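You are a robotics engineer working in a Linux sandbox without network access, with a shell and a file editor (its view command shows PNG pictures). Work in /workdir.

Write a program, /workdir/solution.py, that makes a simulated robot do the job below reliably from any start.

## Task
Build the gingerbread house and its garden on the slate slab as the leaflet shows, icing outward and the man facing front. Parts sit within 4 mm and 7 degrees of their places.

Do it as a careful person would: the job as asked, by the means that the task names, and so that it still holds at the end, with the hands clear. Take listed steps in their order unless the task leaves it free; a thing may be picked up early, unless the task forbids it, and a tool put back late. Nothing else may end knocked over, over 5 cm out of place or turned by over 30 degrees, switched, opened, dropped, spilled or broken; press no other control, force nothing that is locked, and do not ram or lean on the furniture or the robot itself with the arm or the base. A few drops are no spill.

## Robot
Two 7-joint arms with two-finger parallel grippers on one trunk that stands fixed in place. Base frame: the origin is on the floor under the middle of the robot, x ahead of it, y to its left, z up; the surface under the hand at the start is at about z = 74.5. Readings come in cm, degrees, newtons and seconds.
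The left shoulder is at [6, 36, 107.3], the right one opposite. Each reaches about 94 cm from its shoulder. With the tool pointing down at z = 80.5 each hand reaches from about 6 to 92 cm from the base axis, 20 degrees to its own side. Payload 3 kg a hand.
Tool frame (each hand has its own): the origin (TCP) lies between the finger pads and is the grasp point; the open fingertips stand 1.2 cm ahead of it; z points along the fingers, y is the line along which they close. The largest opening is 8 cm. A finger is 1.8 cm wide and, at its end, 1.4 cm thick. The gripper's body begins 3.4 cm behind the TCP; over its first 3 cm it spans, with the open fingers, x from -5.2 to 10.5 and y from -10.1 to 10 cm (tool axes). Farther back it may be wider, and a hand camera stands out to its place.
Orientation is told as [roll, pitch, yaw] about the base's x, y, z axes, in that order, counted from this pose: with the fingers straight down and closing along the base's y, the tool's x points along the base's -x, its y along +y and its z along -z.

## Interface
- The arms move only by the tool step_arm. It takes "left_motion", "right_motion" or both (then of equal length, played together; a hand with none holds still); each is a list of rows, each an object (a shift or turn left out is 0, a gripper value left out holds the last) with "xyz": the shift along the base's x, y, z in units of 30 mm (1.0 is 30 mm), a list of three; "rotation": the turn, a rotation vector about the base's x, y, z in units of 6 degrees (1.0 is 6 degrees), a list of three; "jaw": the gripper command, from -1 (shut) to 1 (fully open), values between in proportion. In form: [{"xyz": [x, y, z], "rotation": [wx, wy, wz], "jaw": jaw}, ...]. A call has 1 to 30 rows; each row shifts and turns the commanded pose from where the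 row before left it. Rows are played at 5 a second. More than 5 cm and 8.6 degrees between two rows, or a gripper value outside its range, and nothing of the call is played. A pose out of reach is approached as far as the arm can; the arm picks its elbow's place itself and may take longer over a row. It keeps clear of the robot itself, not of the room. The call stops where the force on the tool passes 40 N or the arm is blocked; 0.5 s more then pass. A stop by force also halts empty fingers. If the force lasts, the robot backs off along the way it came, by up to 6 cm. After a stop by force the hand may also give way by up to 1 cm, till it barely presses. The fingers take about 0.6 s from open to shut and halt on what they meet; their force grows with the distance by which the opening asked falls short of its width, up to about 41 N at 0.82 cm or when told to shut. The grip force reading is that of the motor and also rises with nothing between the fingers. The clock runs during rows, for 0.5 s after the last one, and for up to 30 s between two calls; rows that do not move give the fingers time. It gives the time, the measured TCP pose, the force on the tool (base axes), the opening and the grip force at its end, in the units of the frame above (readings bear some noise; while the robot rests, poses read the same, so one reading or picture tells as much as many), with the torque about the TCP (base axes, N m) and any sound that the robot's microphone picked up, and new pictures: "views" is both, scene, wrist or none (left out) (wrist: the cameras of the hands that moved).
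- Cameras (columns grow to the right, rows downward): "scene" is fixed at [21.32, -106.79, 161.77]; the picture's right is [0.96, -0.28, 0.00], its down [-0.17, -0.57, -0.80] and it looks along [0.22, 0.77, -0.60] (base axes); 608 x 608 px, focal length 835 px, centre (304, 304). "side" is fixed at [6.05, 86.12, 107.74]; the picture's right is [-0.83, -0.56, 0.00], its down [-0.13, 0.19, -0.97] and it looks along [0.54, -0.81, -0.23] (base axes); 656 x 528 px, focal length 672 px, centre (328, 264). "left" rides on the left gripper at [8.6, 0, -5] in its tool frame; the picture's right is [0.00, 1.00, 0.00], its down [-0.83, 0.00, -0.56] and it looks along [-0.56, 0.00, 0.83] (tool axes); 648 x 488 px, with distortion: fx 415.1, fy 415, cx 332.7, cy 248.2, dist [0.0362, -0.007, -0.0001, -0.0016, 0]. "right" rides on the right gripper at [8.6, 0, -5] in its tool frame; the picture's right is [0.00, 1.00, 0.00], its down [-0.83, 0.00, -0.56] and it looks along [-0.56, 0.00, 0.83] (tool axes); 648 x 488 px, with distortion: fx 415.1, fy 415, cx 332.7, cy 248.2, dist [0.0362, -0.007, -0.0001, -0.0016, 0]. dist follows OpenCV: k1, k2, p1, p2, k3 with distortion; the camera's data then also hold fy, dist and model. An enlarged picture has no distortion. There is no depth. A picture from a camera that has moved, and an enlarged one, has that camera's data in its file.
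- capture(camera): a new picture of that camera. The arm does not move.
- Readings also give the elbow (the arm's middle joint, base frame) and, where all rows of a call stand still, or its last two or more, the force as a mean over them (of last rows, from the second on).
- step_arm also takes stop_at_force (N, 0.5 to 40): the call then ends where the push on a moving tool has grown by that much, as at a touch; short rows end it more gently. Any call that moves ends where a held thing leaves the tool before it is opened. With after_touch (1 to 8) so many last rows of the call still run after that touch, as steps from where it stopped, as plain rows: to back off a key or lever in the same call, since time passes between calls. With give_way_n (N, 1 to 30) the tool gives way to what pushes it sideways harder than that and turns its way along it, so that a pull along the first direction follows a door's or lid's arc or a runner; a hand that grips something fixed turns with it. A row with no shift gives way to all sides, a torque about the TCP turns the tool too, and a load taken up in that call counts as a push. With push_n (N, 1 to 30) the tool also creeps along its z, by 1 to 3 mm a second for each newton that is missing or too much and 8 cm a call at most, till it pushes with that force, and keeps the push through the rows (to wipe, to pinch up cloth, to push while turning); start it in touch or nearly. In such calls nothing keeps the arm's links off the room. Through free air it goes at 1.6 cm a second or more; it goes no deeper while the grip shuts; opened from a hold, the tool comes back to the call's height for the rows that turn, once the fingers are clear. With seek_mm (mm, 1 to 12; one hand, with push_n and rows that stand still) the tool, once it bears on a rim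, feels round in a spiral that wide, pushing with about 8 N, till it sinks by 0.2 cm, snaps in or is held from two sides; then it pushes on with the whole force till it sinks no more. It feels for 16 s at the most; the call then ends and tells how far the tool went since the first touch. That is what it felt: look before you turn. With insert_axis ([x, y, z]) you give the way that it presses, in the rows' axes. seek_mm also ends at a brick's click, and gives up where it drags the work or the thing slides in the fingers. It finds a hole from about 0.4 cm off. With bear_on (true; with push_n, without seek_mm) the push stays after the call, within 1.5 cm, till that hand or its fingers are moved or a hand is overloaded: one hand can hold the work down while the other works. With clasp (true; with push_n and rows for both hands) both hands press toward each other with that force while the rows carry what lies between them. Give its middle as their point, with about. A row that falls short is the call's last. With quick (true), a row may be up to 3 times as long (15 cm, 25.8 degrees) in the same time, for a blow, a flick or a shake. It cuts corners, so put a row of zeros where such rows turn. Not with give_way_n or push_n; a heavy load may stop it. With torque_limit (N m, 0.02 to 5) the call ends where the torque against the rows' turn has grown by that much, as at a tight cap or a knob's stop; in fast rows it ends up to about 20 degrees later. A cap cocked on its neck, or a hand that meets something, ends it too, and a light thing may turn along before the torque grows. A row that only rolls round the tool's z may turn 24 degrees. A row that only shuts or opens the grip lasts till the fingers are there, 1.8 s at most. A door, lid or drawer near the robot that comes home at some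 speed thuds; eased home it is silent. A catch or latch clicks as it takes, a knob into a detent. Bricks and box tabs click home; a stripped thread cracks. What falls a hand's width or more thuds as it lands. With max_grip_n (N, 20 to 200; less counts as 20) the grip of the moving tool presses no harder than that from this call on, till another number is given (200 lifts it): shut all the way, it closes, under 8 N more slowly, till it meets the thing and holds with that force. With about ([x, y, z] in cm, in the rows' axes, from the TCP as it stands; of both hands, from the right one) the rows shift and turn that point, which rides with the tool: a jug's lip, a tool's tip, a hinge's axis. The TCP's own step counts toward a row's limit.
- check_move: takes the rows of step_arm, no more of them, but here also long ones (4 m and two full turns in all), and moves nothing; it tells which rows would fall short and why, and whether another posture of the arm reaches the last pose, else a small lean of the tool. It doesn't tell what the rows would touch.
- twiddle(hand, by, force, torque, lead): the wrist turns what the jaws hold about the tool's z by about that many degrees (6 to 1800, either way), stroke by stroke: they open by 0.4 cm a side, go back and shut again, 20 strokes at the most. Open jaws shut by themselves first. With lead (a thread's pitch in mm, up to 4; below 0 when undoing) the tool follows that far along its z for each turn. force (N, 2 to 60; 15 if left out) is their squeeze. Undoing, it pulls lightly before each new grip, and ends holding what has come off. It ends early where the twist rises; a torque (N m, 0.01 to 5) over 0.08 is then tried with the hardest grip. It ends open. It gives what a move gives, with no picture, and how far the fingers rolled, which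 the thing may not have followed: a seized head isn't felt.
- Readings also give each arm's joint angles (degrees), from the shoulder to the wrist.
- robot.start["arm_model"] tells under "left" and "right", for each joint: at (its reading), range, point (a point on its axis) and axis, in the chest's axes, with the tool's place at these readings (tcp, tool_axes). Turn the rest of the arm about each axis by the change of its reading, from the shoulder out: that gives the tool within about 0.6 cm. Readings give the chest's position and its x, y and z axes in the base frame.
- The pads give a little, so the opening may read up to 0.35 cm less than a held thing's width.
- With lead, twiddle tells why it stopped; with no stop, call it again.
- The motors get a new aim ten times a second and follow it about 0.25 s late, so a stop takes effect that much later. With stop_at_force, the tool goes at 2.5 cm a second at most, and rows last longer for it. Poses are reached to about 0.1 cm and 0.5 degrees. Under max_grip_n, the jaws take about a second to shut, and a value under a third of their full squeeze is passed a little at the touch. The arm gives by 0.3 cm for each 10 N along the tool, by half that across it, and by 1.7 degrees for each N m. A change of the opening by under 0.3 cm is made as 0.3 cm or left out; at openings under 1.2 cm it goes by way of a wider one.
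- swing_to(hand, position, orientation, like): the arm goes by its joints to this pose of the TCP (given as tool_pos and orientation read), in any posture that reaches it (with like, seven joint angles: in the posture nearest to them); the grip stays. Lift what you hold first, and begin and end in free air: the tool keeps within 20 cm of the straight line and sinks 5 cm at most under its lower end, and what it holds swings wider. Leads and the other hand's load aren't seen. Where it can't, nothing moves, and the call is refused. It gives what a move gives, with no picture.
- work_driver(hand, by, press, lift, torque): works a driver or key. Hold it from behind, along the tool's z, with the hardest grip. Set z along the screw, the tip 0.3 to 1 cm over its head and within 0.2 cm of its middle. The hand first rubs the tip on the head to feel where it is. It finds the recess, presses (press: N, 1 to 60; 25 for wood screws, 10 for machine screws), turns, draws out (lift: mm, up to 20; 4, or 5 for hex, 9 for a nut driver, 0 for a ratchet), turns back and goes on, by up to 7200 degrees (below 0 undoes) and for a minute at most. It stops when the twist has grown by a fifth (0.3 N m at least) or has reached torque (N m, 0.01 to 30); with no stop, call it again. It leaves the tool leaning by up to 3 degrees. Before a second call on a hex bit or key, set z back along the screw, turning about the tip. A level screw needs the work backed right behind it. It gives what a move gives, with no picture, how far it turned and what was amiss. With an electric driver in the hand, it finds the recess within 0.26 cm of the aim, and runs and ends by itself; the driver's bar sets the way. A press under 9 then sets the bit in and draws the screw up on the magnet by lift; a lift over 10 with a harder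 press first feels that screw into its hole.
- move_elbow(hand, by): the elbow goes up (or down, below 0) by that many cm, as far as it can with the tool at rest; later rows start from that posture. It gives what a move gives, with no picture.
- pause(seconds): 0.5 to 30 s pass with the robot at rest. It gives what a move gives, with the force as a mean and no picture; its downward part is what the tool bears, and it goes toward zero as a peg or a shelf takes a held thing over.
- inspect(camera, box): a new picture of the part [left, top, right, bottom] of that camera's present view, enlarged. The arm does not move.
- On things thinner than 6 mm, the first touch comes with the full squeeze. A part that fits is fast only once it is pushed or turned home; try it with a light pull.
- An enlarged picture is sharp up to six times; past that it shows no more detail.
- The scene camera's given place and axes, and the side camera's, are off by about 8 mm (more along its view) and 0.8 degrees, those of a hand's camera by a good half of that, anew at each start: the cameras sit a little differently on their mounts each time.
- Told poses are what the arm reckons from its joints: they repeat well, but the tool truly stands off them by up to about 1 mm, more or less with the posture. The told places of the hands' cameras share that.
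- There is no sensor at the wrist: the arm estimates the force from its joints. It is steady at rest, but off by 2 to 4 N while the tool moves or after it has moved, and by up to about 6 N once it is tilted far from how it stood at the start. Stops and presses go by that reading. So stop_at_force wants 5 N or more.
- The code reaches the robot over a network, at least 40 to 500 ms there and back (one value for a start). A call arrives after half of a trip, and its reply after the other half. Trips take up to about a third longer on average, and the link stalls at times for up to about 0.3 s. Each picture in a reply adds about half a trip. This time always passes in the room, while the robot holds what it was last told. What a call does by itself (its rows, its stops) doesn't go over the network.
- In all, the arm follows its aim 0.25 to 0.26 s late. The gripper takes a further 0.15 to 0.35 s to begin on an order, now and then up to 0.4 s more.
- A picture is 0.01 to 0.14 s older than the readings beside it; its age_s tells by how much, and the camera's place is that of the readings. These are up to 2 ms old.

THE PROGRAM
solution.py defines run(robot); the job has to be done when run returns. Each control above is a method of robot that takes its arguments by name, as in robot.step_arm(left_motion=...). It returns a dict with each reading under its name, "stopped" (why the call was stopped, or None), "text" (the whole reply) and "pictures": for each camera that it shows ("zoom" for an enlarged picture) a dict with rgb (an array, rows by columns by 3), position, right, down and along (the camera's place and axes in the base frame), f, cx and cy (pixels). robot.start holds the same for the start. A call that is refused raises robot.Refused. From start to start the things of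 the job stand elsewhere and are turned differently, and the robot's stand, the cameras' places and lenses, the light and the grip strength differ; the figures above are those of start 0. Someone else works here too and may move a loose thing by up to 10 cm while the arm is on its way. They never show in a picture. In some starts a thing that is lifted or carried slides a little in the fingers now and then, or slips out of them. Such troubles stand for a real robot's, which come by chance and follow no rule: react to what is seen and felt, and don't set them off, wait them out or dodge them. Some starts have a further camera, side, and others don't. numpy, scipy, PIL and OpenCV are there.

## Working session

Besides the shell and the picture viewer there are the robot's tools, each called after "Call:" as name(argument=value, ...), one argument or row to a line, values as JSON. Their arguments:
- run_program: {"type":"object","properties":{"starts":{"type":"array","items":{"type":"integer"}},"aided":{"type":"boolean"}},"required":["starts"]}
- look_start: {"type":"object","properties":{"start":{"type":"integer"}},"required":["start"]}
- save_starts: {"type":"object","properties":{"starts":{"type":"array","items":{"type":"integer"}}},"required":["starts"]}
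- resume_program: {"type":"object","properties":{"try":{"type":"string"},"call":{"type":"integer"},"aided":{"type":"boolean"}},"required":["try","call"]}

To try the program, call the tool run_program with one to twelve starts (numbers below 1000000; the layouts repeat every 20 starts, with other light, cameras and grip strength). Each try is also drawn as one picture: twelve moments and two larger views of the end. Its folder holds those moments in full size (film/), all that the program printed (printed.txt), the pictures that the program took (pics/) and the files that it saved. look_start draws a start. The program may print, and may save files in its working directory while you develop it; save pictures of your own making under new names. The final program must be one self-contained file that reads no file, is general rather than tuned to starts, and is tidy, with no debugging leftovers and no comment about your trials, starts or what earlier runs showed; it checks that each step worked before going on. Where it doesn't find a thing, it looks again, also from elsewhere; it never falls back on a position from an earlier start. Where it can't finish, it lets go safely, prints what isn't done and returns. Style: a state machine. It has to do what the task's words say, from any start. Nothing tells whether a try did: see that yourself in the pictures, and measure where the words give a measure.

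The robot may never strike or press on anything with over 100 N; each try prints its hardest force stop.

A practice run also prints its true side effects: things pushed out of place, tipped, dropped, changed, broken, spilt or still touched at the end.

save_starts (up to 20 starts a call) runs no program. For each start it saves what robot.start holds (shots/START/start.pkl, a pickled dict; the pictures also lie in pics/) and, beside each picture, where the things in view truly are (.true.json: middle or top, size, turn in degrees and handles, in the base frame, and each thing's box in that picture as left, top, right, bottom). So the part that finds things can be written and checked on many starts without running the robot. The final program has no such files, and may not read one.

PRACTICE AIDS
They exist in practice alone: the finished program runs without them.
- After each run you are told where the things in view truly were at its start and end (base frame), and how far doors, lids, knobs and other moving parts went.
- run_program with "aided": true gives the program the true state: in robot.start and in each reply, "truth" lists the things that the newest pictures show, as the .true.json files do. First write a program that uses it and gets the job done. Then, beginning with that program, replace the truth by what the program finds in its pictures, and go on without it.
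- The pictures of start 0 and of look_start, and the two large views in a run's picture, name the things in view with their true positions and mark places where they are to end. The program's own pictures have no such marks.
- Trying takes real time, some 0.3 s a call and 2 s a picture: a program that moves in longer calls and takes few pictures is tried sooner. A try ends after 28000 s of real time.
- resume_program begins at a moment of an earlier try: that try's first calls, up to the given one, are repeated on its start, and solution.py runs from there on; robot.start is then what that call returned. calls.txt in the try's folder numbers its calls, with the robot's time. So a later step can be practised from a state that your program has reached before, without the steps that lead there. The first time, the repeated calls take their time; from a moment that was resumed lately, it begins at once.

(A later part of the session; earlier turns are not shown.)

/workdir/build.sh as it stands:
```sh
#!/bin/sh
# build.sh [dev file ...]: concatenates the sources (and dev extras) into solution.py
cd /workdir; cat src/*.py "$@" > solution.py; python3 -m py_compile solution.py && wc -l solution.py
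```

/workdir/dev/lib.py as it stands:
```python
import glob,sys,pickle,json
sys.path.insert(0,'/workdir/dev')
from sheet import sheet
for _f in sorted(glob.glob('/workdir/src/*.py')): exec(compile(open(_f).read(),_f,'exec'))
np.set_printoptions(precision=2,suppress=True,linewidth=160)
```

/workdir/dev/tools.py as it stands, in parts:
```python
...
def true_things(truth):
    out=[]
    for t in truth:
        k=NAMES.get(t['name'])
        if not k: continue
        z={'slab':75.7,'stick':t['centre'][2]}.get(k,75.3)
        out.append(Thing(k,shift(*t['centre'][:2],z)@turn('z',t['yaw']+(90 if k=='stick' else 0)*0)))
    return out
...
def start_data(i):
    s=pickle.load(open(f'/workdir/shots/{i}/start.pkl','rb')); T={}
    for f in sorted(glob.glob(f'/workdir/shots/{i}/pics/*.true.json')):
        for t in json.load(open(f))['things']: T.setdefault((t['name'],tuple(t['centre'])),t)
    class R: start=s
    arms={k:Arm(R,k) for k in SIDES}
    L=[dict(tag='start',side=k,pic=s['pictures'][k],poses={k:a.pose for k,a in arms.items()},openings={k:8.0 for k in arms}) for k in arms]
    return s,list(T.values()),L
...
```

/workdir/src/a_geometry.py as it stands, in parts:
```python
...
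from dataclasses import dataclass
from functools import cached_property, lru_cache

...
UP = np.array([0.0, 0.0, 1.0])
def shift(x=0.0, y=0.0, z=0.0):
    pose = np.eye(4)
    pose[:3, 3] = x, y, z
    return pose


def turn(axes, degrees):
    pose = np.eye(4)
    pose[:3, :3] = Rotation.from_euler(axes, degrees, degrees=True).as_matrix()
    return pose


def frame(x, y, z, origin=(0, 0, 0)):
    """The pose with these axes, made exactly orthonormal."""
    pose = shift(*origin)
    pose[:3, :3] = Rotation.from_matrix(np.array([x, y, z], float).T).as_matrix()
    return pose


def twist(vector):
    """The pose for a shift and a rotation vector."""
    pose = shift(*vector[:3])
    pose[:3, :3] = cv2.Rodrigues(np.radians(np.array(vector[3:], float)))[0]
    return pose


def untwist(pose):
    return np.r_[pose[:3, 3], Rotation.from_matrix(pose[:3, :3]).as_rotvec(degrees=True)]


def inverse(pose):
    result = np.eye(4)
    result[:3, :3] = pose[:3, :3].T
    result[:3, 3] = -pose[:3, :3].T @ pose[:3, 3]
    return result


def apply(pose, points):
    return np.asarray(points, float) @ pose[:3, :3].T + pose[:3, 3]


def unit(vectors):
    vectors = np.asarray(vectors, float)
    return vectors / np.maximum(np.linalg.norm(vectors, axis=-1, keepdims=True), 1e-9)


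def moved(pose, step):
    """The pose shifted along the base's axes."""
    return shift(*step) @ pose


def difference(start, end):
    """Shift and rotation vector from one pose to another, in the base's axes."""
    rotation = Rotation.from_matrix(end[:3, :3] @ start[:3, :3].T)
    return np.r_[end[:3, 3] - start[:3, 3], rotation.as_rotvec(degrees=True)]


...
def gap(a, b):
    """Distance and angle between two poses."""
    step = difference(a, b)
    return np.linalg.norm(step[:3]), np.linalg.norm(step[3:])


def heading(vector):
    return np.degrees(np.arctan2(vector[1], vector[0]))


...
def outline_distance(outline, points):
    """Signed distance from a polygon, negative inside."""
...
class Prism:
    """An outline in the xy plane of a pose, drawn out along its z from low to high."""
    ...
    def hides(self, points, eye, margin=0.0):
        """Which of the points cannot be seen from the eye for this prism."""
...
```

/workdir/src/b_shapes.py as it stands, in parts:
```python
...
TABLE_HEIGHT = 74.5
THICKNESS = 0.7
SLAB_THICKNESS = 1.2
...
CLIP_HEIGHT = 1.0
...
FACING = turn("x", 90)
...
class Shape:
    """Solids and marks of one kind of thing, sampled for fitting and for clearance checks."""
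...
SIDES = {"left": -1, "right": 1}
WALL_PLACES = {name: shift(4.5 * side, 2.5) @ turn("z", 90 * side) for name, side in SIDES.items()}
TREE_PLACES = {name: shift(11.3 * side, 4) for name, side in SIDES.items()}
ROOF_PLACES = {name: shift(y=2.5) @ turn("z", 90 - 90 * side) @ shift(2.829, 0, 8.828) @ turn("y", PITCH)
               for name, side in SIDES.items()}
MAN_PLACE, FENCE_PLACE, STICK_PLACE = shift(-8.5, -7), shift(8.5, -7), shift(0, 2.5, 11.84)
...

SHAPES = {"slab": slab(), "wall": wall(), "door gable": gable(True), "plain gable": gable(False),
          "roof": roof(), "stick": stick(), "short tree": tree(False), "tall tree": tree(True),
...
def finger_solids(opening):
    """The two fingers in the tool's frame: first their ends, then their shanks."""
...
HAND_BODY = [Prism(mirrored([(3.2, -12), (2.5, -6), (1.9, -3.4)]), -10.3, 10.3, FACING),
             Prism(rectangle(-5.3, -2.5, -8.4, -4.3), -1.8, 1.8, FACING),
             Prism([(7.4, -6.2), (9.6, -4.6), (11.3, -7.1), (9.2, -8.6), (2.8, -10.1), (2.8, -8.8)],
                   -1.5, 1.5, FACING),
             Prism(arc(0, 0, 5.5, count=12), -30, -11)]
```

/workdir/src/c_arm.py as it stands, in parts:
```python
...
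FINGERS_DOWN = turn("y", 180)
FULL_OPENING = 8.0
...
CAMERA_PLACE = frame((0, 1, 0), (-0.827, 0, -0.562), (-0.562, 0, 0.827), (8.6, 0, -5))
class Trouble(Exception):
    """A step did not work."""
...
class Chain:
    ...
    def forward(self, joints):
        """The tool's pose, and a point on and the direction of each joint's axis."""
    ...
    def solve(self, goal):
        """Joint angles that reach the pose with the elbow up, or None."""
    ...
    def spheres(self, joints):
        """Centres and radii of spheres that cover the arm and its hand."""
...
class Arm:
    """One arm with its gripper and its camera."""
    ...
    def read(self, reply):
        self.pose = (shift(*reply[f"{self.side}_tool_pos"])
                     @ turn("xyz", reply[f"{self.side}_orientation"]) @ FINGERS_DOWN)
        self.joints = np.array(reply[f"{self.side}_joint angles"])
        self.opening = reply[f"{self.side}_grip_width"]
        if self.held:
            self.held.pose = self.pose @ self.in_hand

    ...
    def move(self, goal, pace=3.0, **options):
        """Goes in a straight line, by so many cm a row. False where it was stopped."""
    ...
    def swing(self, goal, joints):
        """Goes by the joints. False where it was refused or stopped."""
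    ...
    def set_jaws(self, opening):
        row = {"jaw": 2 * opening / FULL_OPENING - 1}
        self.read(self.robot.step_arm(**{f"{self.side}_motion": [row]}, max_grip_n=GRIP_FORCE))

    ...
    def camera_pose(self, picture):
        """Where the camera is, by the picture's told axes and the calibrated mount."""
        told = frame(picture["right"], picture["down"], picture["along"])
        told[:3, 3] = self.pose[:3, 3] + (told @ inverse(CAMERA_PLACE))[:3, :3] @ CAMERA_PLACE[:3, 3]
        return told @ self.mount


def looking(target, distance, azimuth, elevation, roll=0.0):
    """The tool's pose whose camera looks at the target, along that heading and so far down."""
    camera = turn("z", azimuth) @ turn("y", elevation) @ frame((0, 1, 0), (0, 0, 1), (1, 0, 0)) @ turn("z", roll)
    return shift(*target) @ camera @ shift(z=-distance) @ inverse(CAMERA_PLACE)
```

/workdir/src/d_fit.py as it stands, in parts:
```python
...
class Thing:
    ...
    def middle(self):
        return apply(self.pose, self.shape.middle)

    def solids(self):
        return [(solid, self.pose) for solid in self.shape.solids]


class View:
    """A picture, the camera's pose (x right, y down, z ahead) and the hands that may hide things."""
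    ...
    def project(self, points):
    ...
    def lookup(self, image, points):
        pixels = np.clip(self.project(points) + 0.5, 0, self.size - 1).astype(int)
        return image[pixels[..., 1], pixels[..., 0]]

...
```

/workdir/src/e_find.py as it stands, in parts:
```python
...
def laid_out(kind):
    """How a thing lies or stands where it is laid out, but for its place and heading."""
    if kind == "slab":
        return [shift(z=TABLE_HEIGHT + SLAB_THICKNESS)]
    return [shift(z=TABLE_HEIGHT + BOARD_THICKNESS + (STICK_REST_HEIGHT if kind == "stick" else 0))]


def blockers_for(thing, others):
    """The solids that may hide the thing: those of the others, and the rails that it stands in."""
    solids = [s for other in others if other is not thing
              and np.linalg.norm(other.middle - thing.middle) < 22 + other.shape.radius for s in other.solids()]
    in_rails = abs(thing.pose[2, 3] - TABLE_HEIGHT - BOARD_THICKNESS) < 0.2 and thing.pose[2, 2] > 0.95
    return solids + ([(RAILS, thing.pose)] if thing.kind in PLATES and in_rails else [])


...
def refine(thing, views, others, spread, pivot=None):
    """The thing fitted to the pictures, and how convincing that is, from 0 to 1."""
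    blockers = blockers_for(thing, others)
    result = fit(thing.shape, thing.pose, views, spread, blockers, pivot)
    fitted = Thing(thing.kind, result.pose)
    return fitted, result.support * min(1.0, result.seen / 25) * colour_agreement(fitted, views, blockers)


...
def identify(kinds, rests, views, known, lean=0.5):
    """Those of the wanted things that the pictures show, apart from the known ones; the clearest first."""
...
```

```bash
cd /workdir; python3 - <<'E'
s=open('src/b_shapes.py').read()
s=s.replace('''SHAPES = {"slab": slab(), ''','''def leaflet_zone():
    """The room behind the slab in which the leaflet leans back on its stand, in the slab's frame."""
    side_view = [(22.5, -SLAB_THICKNESS), (55, -SLAB_THICKNESS), (50, 26), (35, 26)]
    return Shape([Prism(side_view, -24, 30, turn("z", 90) @ FACING)], step=1.2)


SHAPES = {"slab": slab(), "leaflet": leaflet_zone(), ''')
open('src/b_shapes.py','w').write(s)
E
cat > src/f_plan.py <<'E'


# ---------------------------------------------------------------- planning

APPROACH = 4.5
MAX_TILT = 50.0

# Grips across a plate's edges: the middle (x, z), the closing line's angle from x, and the width.
EDGE_GRIPS = {"wall": [(x, 3.0, 90, 6.0) for x in (-2.5, 0, 2.5)],
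              "door gable": [(side * 3.8, 2.0, 0, 4.8) for side in (-1, 1)],
              "plain gable": [(side * 5.7, 3.52, 90, 7.05) for side in (-1, 1)],
              "short tree": [(0, 3.0, 90, 6.0), (0, 0.5, 0, 5.6), (0, 4.6, 0, 3.6)],
              "tall tree": [(0, 4.6, 0, 3.6), (0, 2.7, 0, 4.6), (0, 0.5, 0, 5.6)],
              "man": [(0, 3.95, 0, 4.88), (0, 5.5, 0, 2.2)],
              "fence": [(0, 2.0, 0, 6.4), (0, 1.7, 90, 3.4)]}


@dataclass
class Grip:
    """The tool's pose in a part's frame, the width between the pads, and how poor a hold it is."""
    pose: np.ndarray
    width: float
    cost: float

    def opening(self, play):
        return round(min(self.width + play, FULL_OPENING), 1)


def grips_about(centre, width, cost, backs):
    """Grips that close along the y of this pose, from all sides, with the tool held back by so much."""
    return [Grip(centre @ turn("y", angle) @ turn("z", flip) @ FINGERS_DOWN @ shift(z=-back), width, cost + extra)
            for angle in range(0, 360, 15) for flip in (0, 180) for back, extra in backs]


@lru_cache(maxsize=None)
def grips(kind):
    shape = SHAPES[kind]
    if kind == "stick":
        return [grip for y in (0, -3, 3) for grip in grips_about(
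            shift(y=y) @ turn("z", 90), 1.0, abs(y) / 2, [(0.8, 0)])]
    if kind == "roof":
        knob = [grip for angle in (0, 90) for grip in grips_about(
            shift(z=THICKNESS + 0.8) @ turn("z", angle), 1.7, 0, [(0.6, 0), (0.85, 0.3), (1.1, 0.9)])]
        return knob + [grip for y in (0, -3.5, 3.5) for grip in grips_about(
            shift(0, y, THICKNESS / 2) @ turn("z", 90), 7.2, 2 + abs(y) / 4, [(0.3, 0), (0.95, 0.5)])]
    found = []
    outline = shape.solids[0].outline
    pad = np.mgrid[-0.8:0.81:0.2, -0.8:0.81:0.2].reshape(2, -1).T
    for x, z in np.mgrid[-5.6:5.7:0.8, 0.6:11:0.6].reshape(2, -1).T:
        depth = outline_distance(outline, np.r_[[(x, z)], pad + (x, z)])
        covered = (depth < 0).mean()
        if covered > 0.35 and depth[0] > -1.5:
            found += grips_about(shift(x, 0, z), THICKNESS, 2 * (1 - covered) + abs(x) / 4, [(0.25, 0)])
    for x, z, angle, width in EDGE_GRIPS[kind]:
        centre = shift(x, 0, z) @ turn("y", angle) @ turn("z", 90)
        found += grips_about(centre, width, 1.2 + abs(x) / 4, [(0.3, 0), (0.65, 0.2), (0.95, 0.6)])
    return found


def equivalents(kind, pose):
    """The poses in which a part looks the same."""
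    if kind == "stick":
        return [pose @ turn("z", flip) @ turn("y", roll) for flip in (0, 180) for roll in range(0, 360, 15)]
    return [pose, pose @ turn("z", 180)] if kind in ("roof", "short tree", "tall tree") else [pose]


def tilt(tool):
    return np.degrees(np.arccos(np.clip(-tool[2, 2], -1, 1)))


def skins(things):
    return np.concatenate([apply(thing.pose, thing.shape.skin) for thing in things] + [np.zeros((0, 3))])


def room(solids, pose, points, reach=3.0):
    """The least distance from solids at this pose to the points and to the table, up to the reach."""
    corners = np.concatenate([solid.corners for solid in solids])
    local = apply(inverse(pose), points)
    local = local[((local > corners.min(0) - reach) & (local < corners.max(0) + reach)).all(1)]
    return min([reach, apply(pose, corners)[:, 2].min() - TABLE_HEIGHT]
               + [solid.distance(local, reach).min() for solid in solids if len(local)])


def crowding(tool, opening, points):
    """A cost for how little room the hand has at this pose and on its way there; infinite for none."""
    cost = 0.0
    for back in (0.0, 1.5, APPROACH):
        pose = tool @ shift(z=-back)
        body = room(HAND_BODY, pose, points, 1.2)
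        fingers = room(finger_solids(opening), pose, points, 0.4) if body > 0.3 else 0.0
        if fingers < 0.07:
            return np.inf
        cost = max(cost, 2.5 * (1.2 - body) + 3 * (0.4 - fingers))
    return cost


def strain(arm, tool, rise):
    """A cost for how near the arm is to its limits at this pose and above it; infinite out of reach."""
    cost = 0.0
    for pose in (tool, moved(tool @ shift(z=-APPROACH), rise * UP)):
        joints = arm.chain.solve(pose)
        if joints is None:
            return np.inf
        spare = min((joints - arm.chain.limits[:, 0]).min(), (arm.chain.limits[:, 1] - joints).min(), joints[3] - 30)
        cost = max(cost, (18 - spare) / 12, (15 - abs(joints[5])) * abs(joints[4]) / 400)
    return cost


@dataclass
class Plan:
    arm: Arm
    grip: Grip
    target: np.ndarray
    drop: float
    cost: float


def plan_transfer(arms, part, target, rise, others):
    """The best hand and grip to take the part where it is and to let it go at the target, or None."""
    around = skins(others)
    with_part = np.r_[around, skins([part])]
    options = []
    for goal in equivalents(part.kind, target):
        for grip in grips(part.kind):
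            tilts = np.array([tilt(part.pose @ grip.pose), tilt(goal @ grip.pose)])
            if tilts.max() < MAX_TILT:
                options.append((grip.cost + (tilts ** 2).sum() / 2500, grip, goal))
    best, at_pick = Plan(None, None, None, 0.0, np.inf), {}
    for cost, grip, goal in sorted(options, key=lambda option: option[0]):
        if cost >= best.cost:
            break
        pick, place = part.pose @ grip.pose, goal @ grip.pose
        if id(grip) not in at_pick:
            at_pick[id(grip)] = crowding(pick, grip.opening(2.0), with_part)
        cost += at_pick[id(grip)]
        if cost >= best.cost:
            continue
        cramped, drop = min((crowding(moved(place, drop * UP), grip.opening(1.0), around) + 2.5 * drop, drop)
                            for drop in (0.05, 0.35))
        for arm in arms if cost + cramped < best.cost else []:
            total = cost + cramped + strain(arm, pick, 3) + strain(arm, place, rise)
            total += np.linalg.norm(pick[:3, 3] - arm.chain.shoulder) / 60
            if total < best.cost:
                best = Plan(arm, grip, goal, drop, total)
    return best if best.arm else None


def arm_gap(arm, joints, other):
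    (a, a_radii), (b, b_radii) = arm.chain.spheres(joints), other.chain.spheres(other.joints)
    return (np.linalg.norm(a[:, None] - b, axis=2) - a_radii[:, None] - b_radii).min()


def viewpoints(arm, other, thing, others):
    """Tool poses from which the arm's camera sees the thing well, the best first."""
    spots = np.concatenate([few(spots, 60 if colour == thing.shape.colour else 12)
                            for colour, spots in thing.shape.spots.items() if colour != "bare"])
    points, normals = apply(thing.pose, spots[:, 0]), spots[:, 1] @ thing.pose[:3, :3].T
    blockers = other.solids() + blockers_for(thing, others)
    around, found = skins(others + [thing]), []
    for azimuth, elevation, distance in product(range(0, 360, 20), (25, 40, 55, 75), (28, 36)):
        tool = looking(thing.middle, distance, azimuth, elevation)
        joints = arm.chain.solve(tool)
        if joints is None or tool[0, 3] < 18 or arm_gap(arm, joints, other) < 5:
            continue
        eye = (tool @ CAMERA_PLACE)[:3, 3]
        sight = unit(eye - points)
        shown = np.clip((sight * normals).sum(1), 0, 0.7)
        for solid, pose in blockers:
            shown[solid.hides(apply(inverse(pose), points + 0.3 * sight), apply(inverse(pose), eye))] = 0
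        score = shown.mean() * (1 - distance / 200) * (1 - np.abs(joints - arm.joints).max() / 800)
        found.append((score, tool))
    return (tool for _, tool in sorted(found, key=lambda option: -option[0])
            if room(HAND_BODY + finger_solids(FULL_OPENING), tool, around, 4) >= 4)


def routes(arm, other, goal, others):
    """Ways to the goal that are clear: up to one pose, by the joints to another, and down."""
    around = skins(others)
    hand = HAND_BODY + finger_solids(round(arm.opening, 1))
    load = [(hand, np.eye(4))] + ([(arm.held.shape.solids, arm.in_hand)] if arm.held else [])
    corners = np.concatenate([apply(pose, solid.corners) for solids, pose in load for solid in solids])

    def raised(pose, height):
        return moved(pose, UP * max(0.0, TABLE_HEIGHT + height - apply(pose, corners)[:, 2].min()))

    def clear(joints):
        tool = arm.chain.forward(joints)[0]
        return (arm_gap(arm, joints, other) > 1.5
                and all(room(solids, tool @ pose, around, 2.5) >= 2.5 for solids, pose in load))

    for height in (0, 6, 10, 14, 18, 23, 28):
        start, end = raised(arm.aim, height), raised(goal, height)
        first = arm.joints if gap(start, arm.aim)[0] < 0.01 else arm.chain.solve(start)
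        last = arm.chain.solve(end)
        if first is not None and last is not None:
            count = int(gap(start, end)[0] / 2.5 + np.abs(last - first).max() / 12) + 3
            if all(clear(joints) for joints in np.linspace(first, last, count)):
                yield start, end, last
E
cat > src/g_job.py <<'E'


# ---------------------------------------------------------------- the job

@dataclass(eq=False)
class Step:
    """One part to be set in: its place in the slab's frame, and the height at which it first touches."""
    name: str
    kind: str
    place: np.ndarray
    engagement: float
    part: Thing = None
    tries: int = 0


def leaflet_steps():
    steps = [Step(f"{side} wall", "wall", WALL_PLACES[side], CLIP_HEIGHT) for side in SIDES]
    steps += [Step("door gable", "door gable", shift(y=-2), 6.0),
              Step("plain gable", "plain gable", shift(y=7) @ turn("z", 180), 6.0)]
    steps += [Step(f"{side} roof", "roof", ROOF_PLACES[side], 0.8) for side in SIDES]
    steps += [Step("candy stick", "stick", STICK_PLACE, 0.8)]
    steps += [Step(f"{side} short tree", "short tree", TREE_PLACES[side], CLIP_HEIGHT) for side in SIDES]
    steps += [Step(f"{side} tall tree", "tall tree", TREE_PLACES[side] @ turn("z", 90), 6.0) for side in SIDES]
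    return steps + [Step("man", "man", MAN_PLACE, CLIP_HEIGHT), Step("fence", "fence", FENCE_PLACE, CLIP_HEIGHT)]


def misplacement(thing, target):
    """By how many cm and degrees a part is off a place."""
    if thing.kind == "stick":
        angle = np.degrees(np.arccos(min(1.0, abs(thing.pose[:3, 1] @ target[:3, 1]))))
    else:
        angle = min(gap(thing.pose, pose)[1] for pose in equivalents(thing.kind, target))
    return np.linalg.norm(thing.middle - apply(target, thing.shape.middle)), angle


class Builder:
    """The state machine. Each state is a method that returns the next state."""

    HOVER = 1.2
    MAX_TRIES = 7

    def __init__(self, robot):
        self.robot = robot
        self.arms = [Arm(robot, side) for side in SIDES]
        self.steps = leaflet_steps()
        self.slab = self.leaflet = self.step = self.part = self.plan = None
        self.loose = []
        self.helper_pose = None

    # ---- what is known

    @property
    def placed(self):
        return [step.part for step in self.steps if step.part]

    def things(self, but=None):
        return [t for t in [self.slab, self.leaflet] + self.placed + self.loose if t and t is not but]

    def other(self, arm):
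        return self.arms[arm is self.arms[0]]

    def target(self):
        return self.slab.pose @ self.step.place

    def shift_slab(self, pose):
        change = pose @ inverse(self.slab.pose)
        for thing in [self.slab] + self.placed:
            thing.pose = change @ thing.pose

    # ---- moving

    def try_travel(self, arm, goal):
        for start, end, joints in routes(arm, self.other(arm), goal, self.things(but=arm.held)):
            if gap(start, arm.aim)[0] > 0.01 and not arm.move(start, stop_at_force=None):
                raise Trouble(f"the {arm.side} hand was stopped on its way up")
            if arm.swing(end, joints):
                if gap(end, goal)[0] > 0.01 and not arm.move(goal, 2.0):
                    raise Trouble(f"the {arm.side} hand was stopped on its way down")
                return True
        return False

    def park(self, arm):
        outward = np.sign(arm.chain.shoulder[1])
        return any(self.try_travel(arm, shift(x, y * outward, 110) @ FINGERS_DOWN) for x, y in ((40, 42), (45, 30)))

    def travel(self, arm, goal):
        """Goes to the pose by a clear way, with the other arm moved aside if need be."""
        if arm.chain.solve(goal) is None:
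            return False
        other = self.other(arm)
        return (self.try_travel(arm, goal) or (self.park(other) and self.try_travel(arm, goal))
                or (self.park(arm) and self.try_travel(arm, goal)))

    # ---- looking

    def photo(self, arm, box=None):
        if box is None:
            picture = self.robot.capture(camera=arm.side)["pictures"][arm.side]
        else:
            picture = self.robot.inspect(camera=arm.side, box=box)["pictures"]["zoom"]
        fingers = [(solid, arm.pose) for solid in finger_solids(round(arm.opening, 2))]
        return View(picture, arm.camera_pose(picture), fingers + self.other(arm).solids(), arm.cast)

    def close_up(self, arm, thing, margin=2.5):
        """An enlarged picture of the thing and its surroundings."""
        lens = self.robot.start["pictures"][arm.side]
        view = View(lens, arm.pose @ CAMERA_PLACE @ arm.mount, [], arm.cast)
        pixels = view.project(apply(thing.pose, thing.shape.skin))
        extent = np.ptp(pixels, axis=0) + 2 * margin * view.focal / np.linalg.norm(thing.middle - view.eye)
        size = view.size * np.clip((extent / view.size).max(), 0.25, 1.0)
        corner = np.clip((pixels.min(0) + pixels.max(0) - size) / 2, 0, view.size - size)
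        return self.photo(arm, [int(value) for value in (*corner, *(corner + size))])

    def face(self, arm, thing):
        """Brings the arm's camera to where it sees the thing well."""
        for tool in islice(viewpoints(arm, self.other(arm), thing, self.things(but=thing)), 8):
            if self.try_travel(arm, tool):
                return True
        return False

    def anchor(self, views):
        """Corrects the common pose of these pictures by the slab in them; tells how well it showed."""
        seen, merit = refine(self.slab, views, self.things(but=self.slab), (0.15, 0.15, 0.15, 0.25, 0.25, 0.3))
        for view in views if merit > CONVINCING else []:
            view.pose = self.slab.pose @ inverse(seen.pose) @ view.pose
        return merit

    def calibrate(self, arm):
        """Finds how the camera sits on the hand, from pictures of the slab and of the hand's fingers."""
        side, records = np.sign(arm.chain.shoulder[1]), []
        for azimuth, elevation in ((-75, 55), (0, 60), (-30, 80), (-50, 65), (20, 70), (-100, 60)):
            if len(records) < 3 and self.travel(arm, looking(self.slab.middle, 35, azimuth * side, elevation)):
                view = self.photo(arm)
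                slab, merit = refine(self.slab, [view], [], (0.7, 0.7, 0.6, 0.8, 0.8, 1.2))
                if merit < CONVINCING:
                    raise Trouble("the slab is not where it was seen")
                top = slab.shape.spots["grey"][slab.shape.spots["grey"][:, 1, 2] > 0.9, 0]
                arm.cast = np.median(view.lookup(view.tint, apply(slab.pose, top)), axis=0)
                view.hands = []
                fingers = fit(Shape(finger_solids(round(arm.opening, 2)), step=0.15), arm.pose, [view],
                              (0.4, 0.4, 0.4, 0.6, 0.6, 0.6), pivot=arm.pose)
                records.append((view.pose @ inverse(arm.mount), inverse(view.pose) @ slab.pose,
                                arm.pose, inverse(view.pose) @ fingers.pose))

        def slab_at(values):
            return moved(self.slab.pose, values[:3]) @ turn("z", values[3])

        def misses(values):
            found = [values[:6] / 0.6, [(slab_at(values[6:])[2, 3] - TABLE_HEIGHT - SLAB_THICKNESS) / 0.1]]
            for told, slab, tool, fingers in records:
                camera = told @ twist(values[:6])
                found.append(difference(slab_at(values[6:]), camera @ slab) / (0.1, 0.1, 0.1, 0.25, 0.25, 0.25))
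                found.append(untwist(inverse(tool) @ camera @ fingers) / (0.12, 0.04, 0.12, 1, 3, 1))
            return np.concatenate(found)

        solution = least_squares(misses, np.zeros(10), loss="soft_l1")
        if len(records) < 2 or np.abs(solution.fun).max() > 8:
            raise Trouble(f"the pictures of the {arm.side} camera don't agree")
        arm.mount = twist(solution.x[:6])
        self.slab.pose = slab_at(solution.x[6:])

    # ---- states

    def find_slab(self):
        for y, arm in product((0, 25, -25), self.arms):
            if self.travel(arm, looking((50, y, TABLE_HEIGHT), 48, -20 * np.sign(arm.chain.shoulder[1]), 68)):
                found = identify(["slab"], laid_out, [self.photo(arm)], [], 1.0)
                if found:
                    pose = laid_out("slab")[0]
                    pose = moved(turn("z", heading(found[0].pose[:3, 0])) @ pose, (*found[0].pose[:2, 3], 0))
                    self.slab = Thing("slab", pose)
                    self.leaflet = self.leaflet or Thing("leaflet", pose)
                    return self.calibrate_cameras
        raise Trouble("the slab is not to be seen")

    def calibrate_cameras(self):
        for arm in self.arms:
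            self.calibrate(arm)
        return self.survey

    def survey(self):
        wanted = [step.kind for step in self.steps if not step.part]
        views = []
        for arm, side in zip(self.arms, SIDES.values()):
            centre, count = apply(self.slab.pose, (32 * side, 1, 2)), len(views)
            for azimuth, elevation in ((0, 48), (45, 58), (0, 58), (-30, 60), (0, 70)):
                if len(views) < count + 2 and self.travel(arm, looking(centre, 42, azimuth * side, elevation)):
                    views.append(self.photo(arm))
        self.loose = []
        self.loose = identify(wanted, laid_out, views, self.things())
        return self.choose

    def choose(self):
        self.step = next((step for step in self.steps if not step.part), None)
        if not self.step:
            return self.finish
        self.step.tries += 1
        if self.step.tries > self.MAX_TRIES:
            return self.finish
        parts = [thing for thing in self.loose if thing.kind == self.step.kind]
        if not parts:
            return self.survey
        self.part = min(parts, key=lambda thing: thing.middle[0])
        return self.locate

    def locate(self):
        part = self.part
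        arms = sorted(self.arms, key=lambda arm: np.linalg.norm(part.middle - arm.chain.shoulder))
        arm = next((arm for arm in arms if self.face(arm, part)), None)
        if not arm:
            raise Trouble(f"no camera can get a view of the {part.kind}")
        lean = 5.0 if part.kind == "roof" else 1.0
        seen, merit = refine(part, [self.close_up(arm, part)], self.things(but=part), (0.4, 0.4, lean / 12, lean, lean, 3))
        if merit < CONVINCING:
            return self.survey
        part.pose = seen.pose
        self.plan = plan_transfer(self.arms, part, self.target(), self.step.engagement, self.things(but=part))
        if not self.plan:
            raise Trouble(f"no grip fits the {part.kind}")
        return self.pick

    def pick(self):
        arm, grip, part = self.plan.arm, self.plan.grip, self.part
        arm.set_jaws(grip.opening(2.0))
        if not self.travel(arm, part.pose @ grip.pose @ shift(z=-APPROACH)):
            raise Trouble(f"there is no way to the {part.kind}")
        seen, merit = refine(part, [self.photo(arm)], self.things(but=part), (0.25, 0.25, 0.08, 0.5, 0.5, 1.5))
        if merit < CONVINCING:
            return self.choose
        part.pose = seen.pose
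        tool = part.pose @ grip.pose
        if not (arm.move(tool @ shift(z=-APPROACH + 0.5)) and arm.move(tool, 0.5, stop_at_force=9)):
            raise Trouble(f"the fingers met something at the {part.kind}")
        arm.set_jaws(0)
        if abs(arm.opening - grip.width) > 0.45:
            raise Trouble(f"the fingers did not close on the {part.kind}")
        arm.held, arm.in_hand = part, inverse(grip.pose)
        if not arm.move(moved(arm.aim, 2 * UP), 0.5, stop_at_force=15):
            raise Trouble(f"the {part.kind} does not come free")
        return self.aim

    def hover(self, height):
        return moved(self.plan.target, height * UP) @ inverse(self.plan.arm.in_hand)

    def aim(self):
        arm, part = self.plan.arm, self.part
        helper, height = self.other(arm), self.step.engagement + self.HOVER
        if not self.travel(arm, self.hover(height)):
            raise Trouble("there is no way to the slab")
        self.face(helper, part)
        for _ in range(3):
            own, beside = [self.photo(arm)], [self.photo(helper), self.close_up(helper, part)]
            merits = self.anchor(own), self.anchor(beside)
            if max(merits) < CONVINCING:
                raise Trouble("the slab is not where it was")
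            self.helper_pose = beside[0].pose
            seen, merit = refine(part, own + beside[1:], self.things(but=part), (0.4, 0.12, 0.4, 1, 4, 1), arm.pose)
            if merit < CONVINCING:
                raise Trouble(f"the {part.kind} is not seen in the fingers")
            arm.in_hand = inverse(arm.pose) @ seen.pose
            distance, angle = gap(arm.pose, self.hover(height))
            arm.move(self.hover(height), 0.5)
            if distance < 0.35 and angle < 2.5:
                return self.insert
        raise Trouble(f"the {part.kind} does not stay still in the fingers")

    def insert(self):
        arm = self.plan.arm
        arm.move(self.hover(self.step.engagement - 0.6), 0.25, stop_at_force=7)
        arm.move(self.hover(self.plan.drop + 0.5), 0.4, stop_at_force=7)
        arm.move(self.hover(self.plan.drop), 0.12, stop_at_force=7)
        if self.part.pose[2, 3] - self.plan.target[2, 3] > self.plan.drop + 0.3:
            raise Trouble(f"the {self.part.kind} does not go in")
        return self.release

    def release(self):
        arm = self.plan.arm
        arm.held = None
        arm.set_jaws(self.plan.grip.opening(1.0))
        arm.move(arm.aim @ shift(z=-APPROACH), 1.0)
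        self.part.pose = self.plan.target
        return self.check

    def check(self):
        arm, part = self.plan.arm, self.part
        own, beside = self.photo(arm), self.close_up(self.other(arm), part)
        self.anchor([own])
        beside.pose = self.helper_pose
        seen, merit = refine(part, [own, beside], self.things(but=part), (0.25, 0.25, 0.25, 2.5, 2.5, 2.5))
        distance, angle = misplacement(seen, self.target())
        print(f"{self.step.name}: {10 * distance:.1f} mm and {angle:.1f} degrees off its place")
        if merit < CONVINCING or distance > 0.3 or angle > 4:
            raise Trouble(f"the {self.step.name} is not in its place")
        part.pose = seen.pose
        self.loose.remove(part)
        self.step.part = part
        return self.choose

    def finish(self):
        for arm in self.arms:
            self.park(arm)
        missing = [step.name for step in self.steps if not step.part]
        print("Not done: " + ", ".join(missing) if missing else "The house and its garden are built.")

    def run(self):
        state = self.find_slab
        while state:
            try:
                state = state()
            except Trouble as trouble:
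                print(f"Trouble: {trouble}")
                return


def run(robot):
    Builder(robot).run()
E
sed -i 's/^from functools import cached_property, lru_cache/from functools import cached_property, lru_cache\nfrom itertools import islice, product/' src/a_geometry.py
sed -i 's/not arm.move(start, stop_at_force=None)/not arm.move(start)/' src/g_job.py
cat > /tmp/a.py <<'E'
from tools import *
import time
for i in map(int,sys.argv[1:]):
    s,truth,L=start_data(i); T=true_things(truth)
    class R: start=s
    B=Builder(R); B.slab=[t for t in T if t.kind=='slab'][0]; B.leaflet=Thing('leaflet',B.slab.pose); B.loose=[t for t in T if t.kind!='slab']
    print('start',i,len(B.loose))
    for st in B.steps:
        B.step=st; parts=[t for t in B.loose if t.kind==st.kind]
        if not parts: st.part=Thing(st.kind,B.target()); print(st.name,'not in truth'); continue
        p=min(parts,key=lambda t:t.middle[0]); t=time.time()
        P=plan_transfer(B.arms,p,B.target(),st.engagement,B.things(but=p))
        if P: print(f'{st.name:17}',P.arm.side[0],P.grip.pose[:3,3],'w',P.grip.width,'tilt',round(tilt(p.pose@P.grip.pose)),round(tilt(P.target@P.grip.pose)),'drop',P.drop,'cost',round(P.grip.cost,1),round(P.cost,1),'t',round(time.time()-t,1))
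        else: print(st.name,'NO PLAN',round(time.time()-t,1))
        p.pose=B.target(); B.loose.remove(p); st.part=p
E
export PYTHONPATH=dev:$PYTHONPATH; python3 /tmp/a.py 0 1
```

```text
start 0 13
left wall         l [ 0.   -0.    5.05] w 0.7 tilt 0 0 drop 0.05 cost 0.0 1.5 t 3.3
right wall        l [-5.66  0.    5.04] w 0.7 tilt 15 15 drop 0.05 cost 1.8 3.0 t 2.5
door gable        l [0.   0.   9.85] w 0.7 tilt 0 0 drop 0.05 cost 0.0 1.0 t 2.1
plain gable       l [ 0.   -0.    9.85] w 0.7 tilt 0 0 drop 0.05 cost 0.0 1.2 t 2.0
left roof         r [-0.22  0.    2.32] w 1.7 tilt 15 25 drop 0.05 cost 0.3 1.7 t 1.1
right roof        r [ 0.22 -0.    2.32] w 1.7 tilt 15 25 drop 0.05 cost 0.3 1.8 t 1.1
candy stick       r [0.  0.  0.8] w 1.0 tilt 0 0 drop 0.05 cost 0.0 1.6 t 0.5
left short tree   l [-0.86  0.    3.84] w 0.7 tilt 15 15 drop 0.05 cost 0.8 2.1 t 4.2
right short tree  l [0.86 0.   5.64] w 0.7 tilt 15 15 drop 0.05 cost 1.3 2.5 t 3.3
left tall tree    l [0.   0.   5.55] w 3.6 tilt 0 0 drop 0.05 cost 1.8 3.5 t 4.9
right tall tree   l [0.   0.47 5.42] w 3.6 tilt 30 30 drop 0.05 cost 1.8 3.7 t 5.4
man               r [ 0.   -0.    5.65] w 0.7 tilt 0 0 drop 0.05 cost 0.0 1.2 t 1.4
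fence             r [-0.   -0.33  2.56] w 6.4 tilt 30 30 drop 0.05 cost 1.4 4.0 t 4.0
start 1 13
left wall         l [0.   0.   5.05] w 0.7 tilt 0 0 drop 0.05 cost 0.0 1.0 t 1.5
right wall        l [-5.66  0.    5.04] w 0.7 tilt 15 15 drop 0.05 cost 1.8 3.0 t 2.5
door gable        l [0.   0.   9.85] w 0.7 tilt 0 0 drop 0.05 cost 0.0 1.1 t 2.0
plain gable       l [ 0.74 -0.    9.24] w 0.7 tilt 15 15 drop 0.05 cost 0.2 1.7 t 3.9
left roof         r [-0.22  0.    2.32] w 1.7 tilt 15 25 drop 0.05 cost 0.3 1.8 t 1.2
right roof        r [-0.22 -0.    2.32] w 1.7 tilt 15 25 drop 0.05 cost 0.3 1.8 t 1.3
candy stick       r [-0.  -0.   0.8] w 1.0 tilt 0 0 drop 0.05 cost 0.0 1.6 t 0.5
left short tree   l [ 0.8  -0.    3.85] w 0.7 tilt 0 0 drop 0.05 cost 0.8 2.0 t 3.7
right short tree  r [ 0.86 -0.    5.64] w 0.7 tilt 15 15 drop 0.05 cost 1.3 3.0 t 4.8
left tall tree    l [-0.   -0.    5.55] w 3.6 tilt 0 0 drop 0.05 cost 1.8 3.5 t 4.7
right tall tree   r [-0.   -0.46  5.06] w 3.6 tilt 45 45 drop 0.05 cost 1.4 5.2 t 5.9
man               r [ 0.   -0.    5.65] w 0.7 tilt 0 0 drop 0.05 cost 0.0 1.3 t 1.3
fence             r [-0.   -0.17  2.63] w 6.4 tilt 15 15 drop 0.05 cost 1.4 5.0 t 1.8
```

```bash
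cd /workdir; df -h /workdir | tail -1; ls runs/007_start7/pics | head -12; du -sh runs/007_start7; cat > dev/trace.py <<'E'


# ======== dev only
import pickle, time, sys, traceback
np.set_printoptions(precision=2, suppress=True, linewidth=200)
_T = open('trace.txt', 'w'); _LOG = dict(views=[], fits=[]); _B = []; _t0 = time.time()
def T(*a): print(*a, file=_T, flush=True)
def print(*a, **k):
    import builtins
    if k: return builtins.print(*a, **k)
    T('>>', *a)
    if 'off its place' not in str(a[0]): builtins.print(*a)
_photo = Builder.photo
def photo(self, arm, box=None):
    v = _photo(self, arm, box); v.index = len(_LOG['views'])
    _LOG['views'].append(dict(side=arm.side, box=box, pose=v.pose, focal=v.focal, centre=v.centre, dist=v.distortion, cast=v.cast,
        poses={a.side: a.pose for a in self.arms}, openings={a.side: a.opening for a in self.arms}, state=_B[-1] if _B else ''))
    return v
Builder.photo = photo
_refine = refine
def refine(thing, views, others, spread, pivot=None):
    f, m = _refine(thing, views, others, spread, pivot)
    if sys._getframe(1).f_code.co_name not in ('identify', '<listcomp>'):
        T(f'   fit#{len(_LOG["fits"])} {thing.kind} v{[v.index for v in views]} merit {m:.2f}', difference(thing.pose, f.pose) if pivot is None else ('tool', untwist(inverse(pivot) @ f.pose @ inverse(thing.pose) @ pivot)))
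        _LOG['fits'].append(dict(kind=thing.kind, pose=thing.pose, result=f.pose, merit=m, views=[(v.index, v.pose) for v in views], others=[(t.kind, t.pose) for t in others], spread=spread, pivot=pivot))
    return f, m
_identify = identify
def identify(kinds, rests, views, known, *a, **k):
    t = time.time(); F = _identify(kinds, rests, views, known, *a, **k)
    T(f'   identify#{len(_LOG["fits"])} v{[v.index for v in views]} {len(F)}/{len(kinds)} {time.time()-t:.0f}s', '; '.join(f'{x.kind} {x.middle.round(1)} {x.merit:.2f}' for x in F))
    _LOG['fits'].append(dict(kinds=list(kinds), rests=rests.__name__, views=[(v.index, v.pose) for v in views], others=[(t.kind, t.pose) for t in known], found=[(t.kind, t.pose) for t in F]))
    return F
_plan = plan_transfer
def plan_transfer(arms, part, target, *a, **k):
    t = time.time(); P = _plan(arms, part, target, *a, **k)
    if P: T('   plan', P.arm.side, P.grip.pose[:3, 3], 'w', P.grip.width, 'tilt', round(tilt(part.pose @ P.grip.pose)), round(tilt(P.target @ P.grip.pose)), 'drop', P.drop, 'cost', round(P.cost, 1), f'{time.time()-t:.0f}s')
    else: T('   no plan', f'{time.time()-t:.0f}s')
    return P
_finish = Arm.finish
def finish(self, reply, aim):
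    self.clock = reply['clock']; _LOG['clock'] = reply['clock']
    extra = [l for l in reply['text'].split('\n') if 'sound' in l.lower() or 'heard' in l.lower()]
    if reply['stopped'] or extra: T('   STOP', self.side, reply['stopped'], extra, reply[self.side + '_ft_force'], reply[self.side + '_tool_pos'], 'w', reply[self.side + '_grip_width'])
    try: return _finish(self, reply, aim)
    finally:
        d = gap(self.pose, aim)
        if not reply['stopped'] and (d[0] > .25 or d[1] > 1): T('   SHORT', self.side, np.round(d, 2), self.joints, reply['text'][:150].replace('\n', ' ') if 'short' in reply['text'] else '')
Arm.finish = finish
_jaws = Arm.set_jaws
def set_jaws(self, opening):
    _jaws(self, opening)
    if opening == 0: T('   closed', self.opening)
Arm.set_jaws = set_jaws
class _Robot:
    def __init__(s, r): s.r = r; s.n = 0; s.start = r.start; s.Refused = r.Refused
    def __getattr__(s, k):
        def call(**a):
            s.n += 1
            try: return getattr(s.r, k)(**a)
            except s.r.Refused as e:
                T('   REFUSED', k, str(e)[:200]); raise
        return call
def _wrap(name):
    f = getattr(Builder, name)
    def g(self, *a):
        _B.append(name); T(f'{name} [{self.step.name if self.step else ""}] call {self.robot.n} t {_LOG.get("clock")} real {time.time()-_t0:.0f}')
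        return f(self, *a)
    g.__name__ = name; setattr(Builder, name, g)
import inspect as _i
_names = list(Builder.__dict__)
for _n in _names[_names.index('find_slab'):]:
    if callable(getattr(Builder, _n)) and _n not in ('run', 'hover') and not _n.startswith('_') and Builder.__dict__[_n].__code__.co_argcount == 1: _wrap(_n)
def run(robot):
    b = Builder(_Robot(robot))
    try: b.run()
    except Exception: T(traceback.format_exc()); raise
    finally:
        T('mounts', [untwist(a.mount) for a in b.arms], 'slab', b.slab and untwist(b.slab.pose))
        pickle.dump(_LOG, open('log.pkl', 'wb'))
E
./build.sh dev/trace.py
```

```text
/dev/vda        252G  1.8G   80G   3% /
000_left.json
000_left.png
000_right.json
000_right.png
000_scene.json
000_scene.png
000_side.json
000_side.png
002_left.json
002_left.png
004_right.json
004_right.png
25M	runs/007_start7
1511 solution.py
```

Call:
run_program(
  starts=[0],
)

```text
start 0: the program ran to its end; ended at 152 s after 73 calls; force stops 0; side effects: none; picture: runs/008_start0/film.png
truly, at the start (base frame, cm): slate slab middle [49.8, 3.9, 75.6], turned -84.0 degrees; gingerbread wall middle [42.1, 32.5, 78.3], turned -86.0 degrees; gingerbread door gable middle [56.5, 33.4, 80.9], turned -86.0 degrees; short biscuit tree middle [41.3, 43.9, 78.3], turned -86.0 degrees; tall biscuit tree middle [55.8, 44.9, 79.3], turned -86.0 degrees; gingerbread roof middle [45.2, -22.4, 76.4], turned -87.0 degrees; gingerbread wall middle [49.0, 32.9, 78.3], turned -86.0 degrees; gingerbread plain gable middle [64.5, 33.9, 80.9], turned -86.0 degrees; short biscuit tree middle [48.3, 44.4, 78.3], turned -86.0 degrees; tall biscuit tree middle [63.8, 45.4, 79.3], turned -86.0 degrees; gingerbread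 roof middle [40.6, -38.4, 76.4], turned 147.0 degrees; gingerbread man middle [63.2, -21.9, 78.6], turned -87.0 degrees; chocolate biscuit fence middle [63.7, -31.9, 77.0], turned -87.0 degrees; candy stick middle [57.0, -27.3, 76.6], turned 4.0 degrees; first biscuit board middle [53.3, 37.2, 75.3], turned -86.0 degrees; gingerbread leaflet middle [85.9, 0.6, 87.8], turned -85.0 degrees
truly, at the end (base frame, cm): slate slab middle [49.8, 3.9, 75.6], turned -84.0 degrees; gingerbread wall middle [51.8, 8.6, 78.9], turned -174.0 degrees; gingerbread door gable middle [56.5, 33.4, 80.9], turned -86.0 degrees; short biscuit tree middle [41.3, 43.9, 78.3], turned -86.0 degrees; tall biscuit tree middle [55.8, 44.9, 79.3], turned -86.0 degrees; gingerbread roof middle [45.2, -22.4, 76.4], turned -87.0 degrees; gingerbread wall middle [52.7, -0.3, 78.9], turned 5.0 degrees; gingerbread plain gable middle [64.5, 33.9, 80.9], turned -86.0 degrees; short biscuit tree middle [48.3, 44.4, 78.3], turned -86.0 degrees; tall biscuit tree middle [63.8, 45.4, 79.3], turned -86.0 degrees; gingerbread roof middle [40.6, -38.4, 76.4], turned 147.0 degrees; gingerbread man middle [63.2, -21.9, 78.6], turned -87.0 degrees; chocolate biscuit fence middle [63.7, -31.9, 77.0], turned -87.0 degrees; candy stick middle [57.0, -27.3, 76.6], turned 4.0 degrees; second biscuit board middle [52.5, -28.5, 75.4], turned -87.0 degrees; gingerbread leaflet middle [85.9, 0.6, 87.8], turned -85.0 degrees
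Trouble: no camera can get a view of the door gable
```

```bash
cd /workdir; cut -c1-220 runs/008_start0/trace.txt | head -90
```

```text
find_slab [] call 0 t None real 0
   identify#0 v[0] 1/1 1s slab [49.3  3.5 75.8] 0.54
calibrate_cameras [] call 3 t 5.5 real 6
   fit#1 slab v[1] merit 0.50 [-0.05  0.62  0.18 -0.03  0.37 -0.11]
   fit#2 slab v[2] merit 0.56 [ 0.17  0.07  0.19 -0.2   0.02 -0.09]
   fit#3 slab v[3] merit 0.61 [ 0.09  0.23  0.26 -0.34  0.29 -0.02]
   fit#4 slab v[4] merit 0.60 [ 0.38  0.82 -0.22  0.79 -0.41 -0.18]
   fit#5 slab v[5] merit 0.57 [ 0.9  -0.1  -0.26 -0.21 -0.76 -0.18]
   fit#6 slab v[6] merit 0.62 [ 0.69  0.26 -0.5  -0.11 -0.81 -0.12]
survey [] call 16 t 29.6 real 26
   identify#7 v[7, 8, 9, 10] 13/13 13s roof [ 45.2 -22.4  76.4] 0.74; roof [ 40.6 -38.4  76.3] 0.74; short tree [41.4 43.9 78.2] 0.71; short tree [48.4 44.3 78.2] 0.69; man [ 63.2 -22.   78.6] 0.62; fence [ 63.8 -32.   7
choose [] call 24 t 43.1 real 50
locate [left wall] call 24 t 43.1 real 50
   fit#8 wall v[11] merit 0.75 [ 0.01  0.03  0.03  0.22  0.05 -0.12]
   plan left [ 0.   -0.    5.05] w 0.7 tilt 0 0 drop 0.05 cost 1.5 3s
pick [left wall] call 26 t 60.2 real 65
   fit#9 wall v[12] merit 0.72 [-0.09  0.02  0.03  0.03  0.03 -0.03]
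   closed 0.66
aim [left wall] call 33 t 78.8 real 78
   fit#10 slab v[13] merit 0.63 [-0.06  0.03  0.05  0.13 -0.15  0.1 ]
   fit#11 slab v[14, 15] merit 0.51 [ 0.02  0.05 -0.07  0.11 -0.08  0.01]
   fit#12 wall v[13, 15] merit 0.78 ('tool', array([-0.11, -0.  ,  0.02, -0.55,  0.27,  0.3 ]))
insert [left wall] call 41 t 91.3 real 96
release [left wall] call 44 t 96.9 real 103
check [left wall] call 46 t 100.7 real 107
   fit#13 slab v[16] merit 0.59 [-0.07  0.01  0.06  0.15 -0.11  0.  ]
   fit#14 wall v[16, 17] merit 0.78 [ 0.01  0.01  0.15  0.23  0.15 -0.11]
>> left wall: 1.6 mm and 0.3 degrees off its place
choose [left wall] call 48 t 100.7 real 109
locate [right wall] call 48 t 100.7 real 109
   fit#15 wall v[18] merit 0.67 [ 0.1   0.18  0.14  0.13 -0.71  0.04]
   plan left [-5.66  0.    5.04] w 0.7 tilt 15 15 drop 0.05 cost 3.0 2s
pick [right wall] call 51 t 106.1 real 115
   fit#16 wall v[19] merit 0.55 [-0.06 -0.08  0.08 -0.24 -0.31 -0.41]
   closed 0.66
aim [right wall] call 59 t 126.3 real 130
   fit#17 slab v[20] merit 0.60 [-0.01  0.01  0.1   0.27 -0.04 -0.26]
   fit#18 slab v[21, 22] merit 0.49 [ 0.04  0.06 -0.04  0.35 -0.2   0.06]
   fit#19 wall v[20, 22] merit 0.82 ('tool', array([-0.12,  0.01,  0.09, -0.12,  0.07,  0.01]))
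insert [right wall] call 66 t 141.5 real 154
release [right wall] call 69 t 147.2 real 161
check [right wall] call 71 t 150.6 real 164
   fit#20 slab v[23] merit 0.63 [ 0.    0.05  0.09  0.28 -0.11 -0.16]
   fit#21 wall v[23, 24] merit 0.76 [-0.02 -0.01  0.15 -0.26  0.23 -0.34]
>> right wall: 1.5 mm and 0.5 degrees off its place
choose [right wall] call 73 t 150.6 real 166
locate [door gable] call 73 t 150.6 real 166
>> Trouble: no camera can get a view of the door gable
mounts [array([ 0.14,  0.09,  0.26, -0.04,  0.37, -0.03]), array([-0.12, -0.13, -0.65,  0.73,  0.34, -0.08])] slab [ 49.8    3.96  75.71   0.     0.   -84.28]
```

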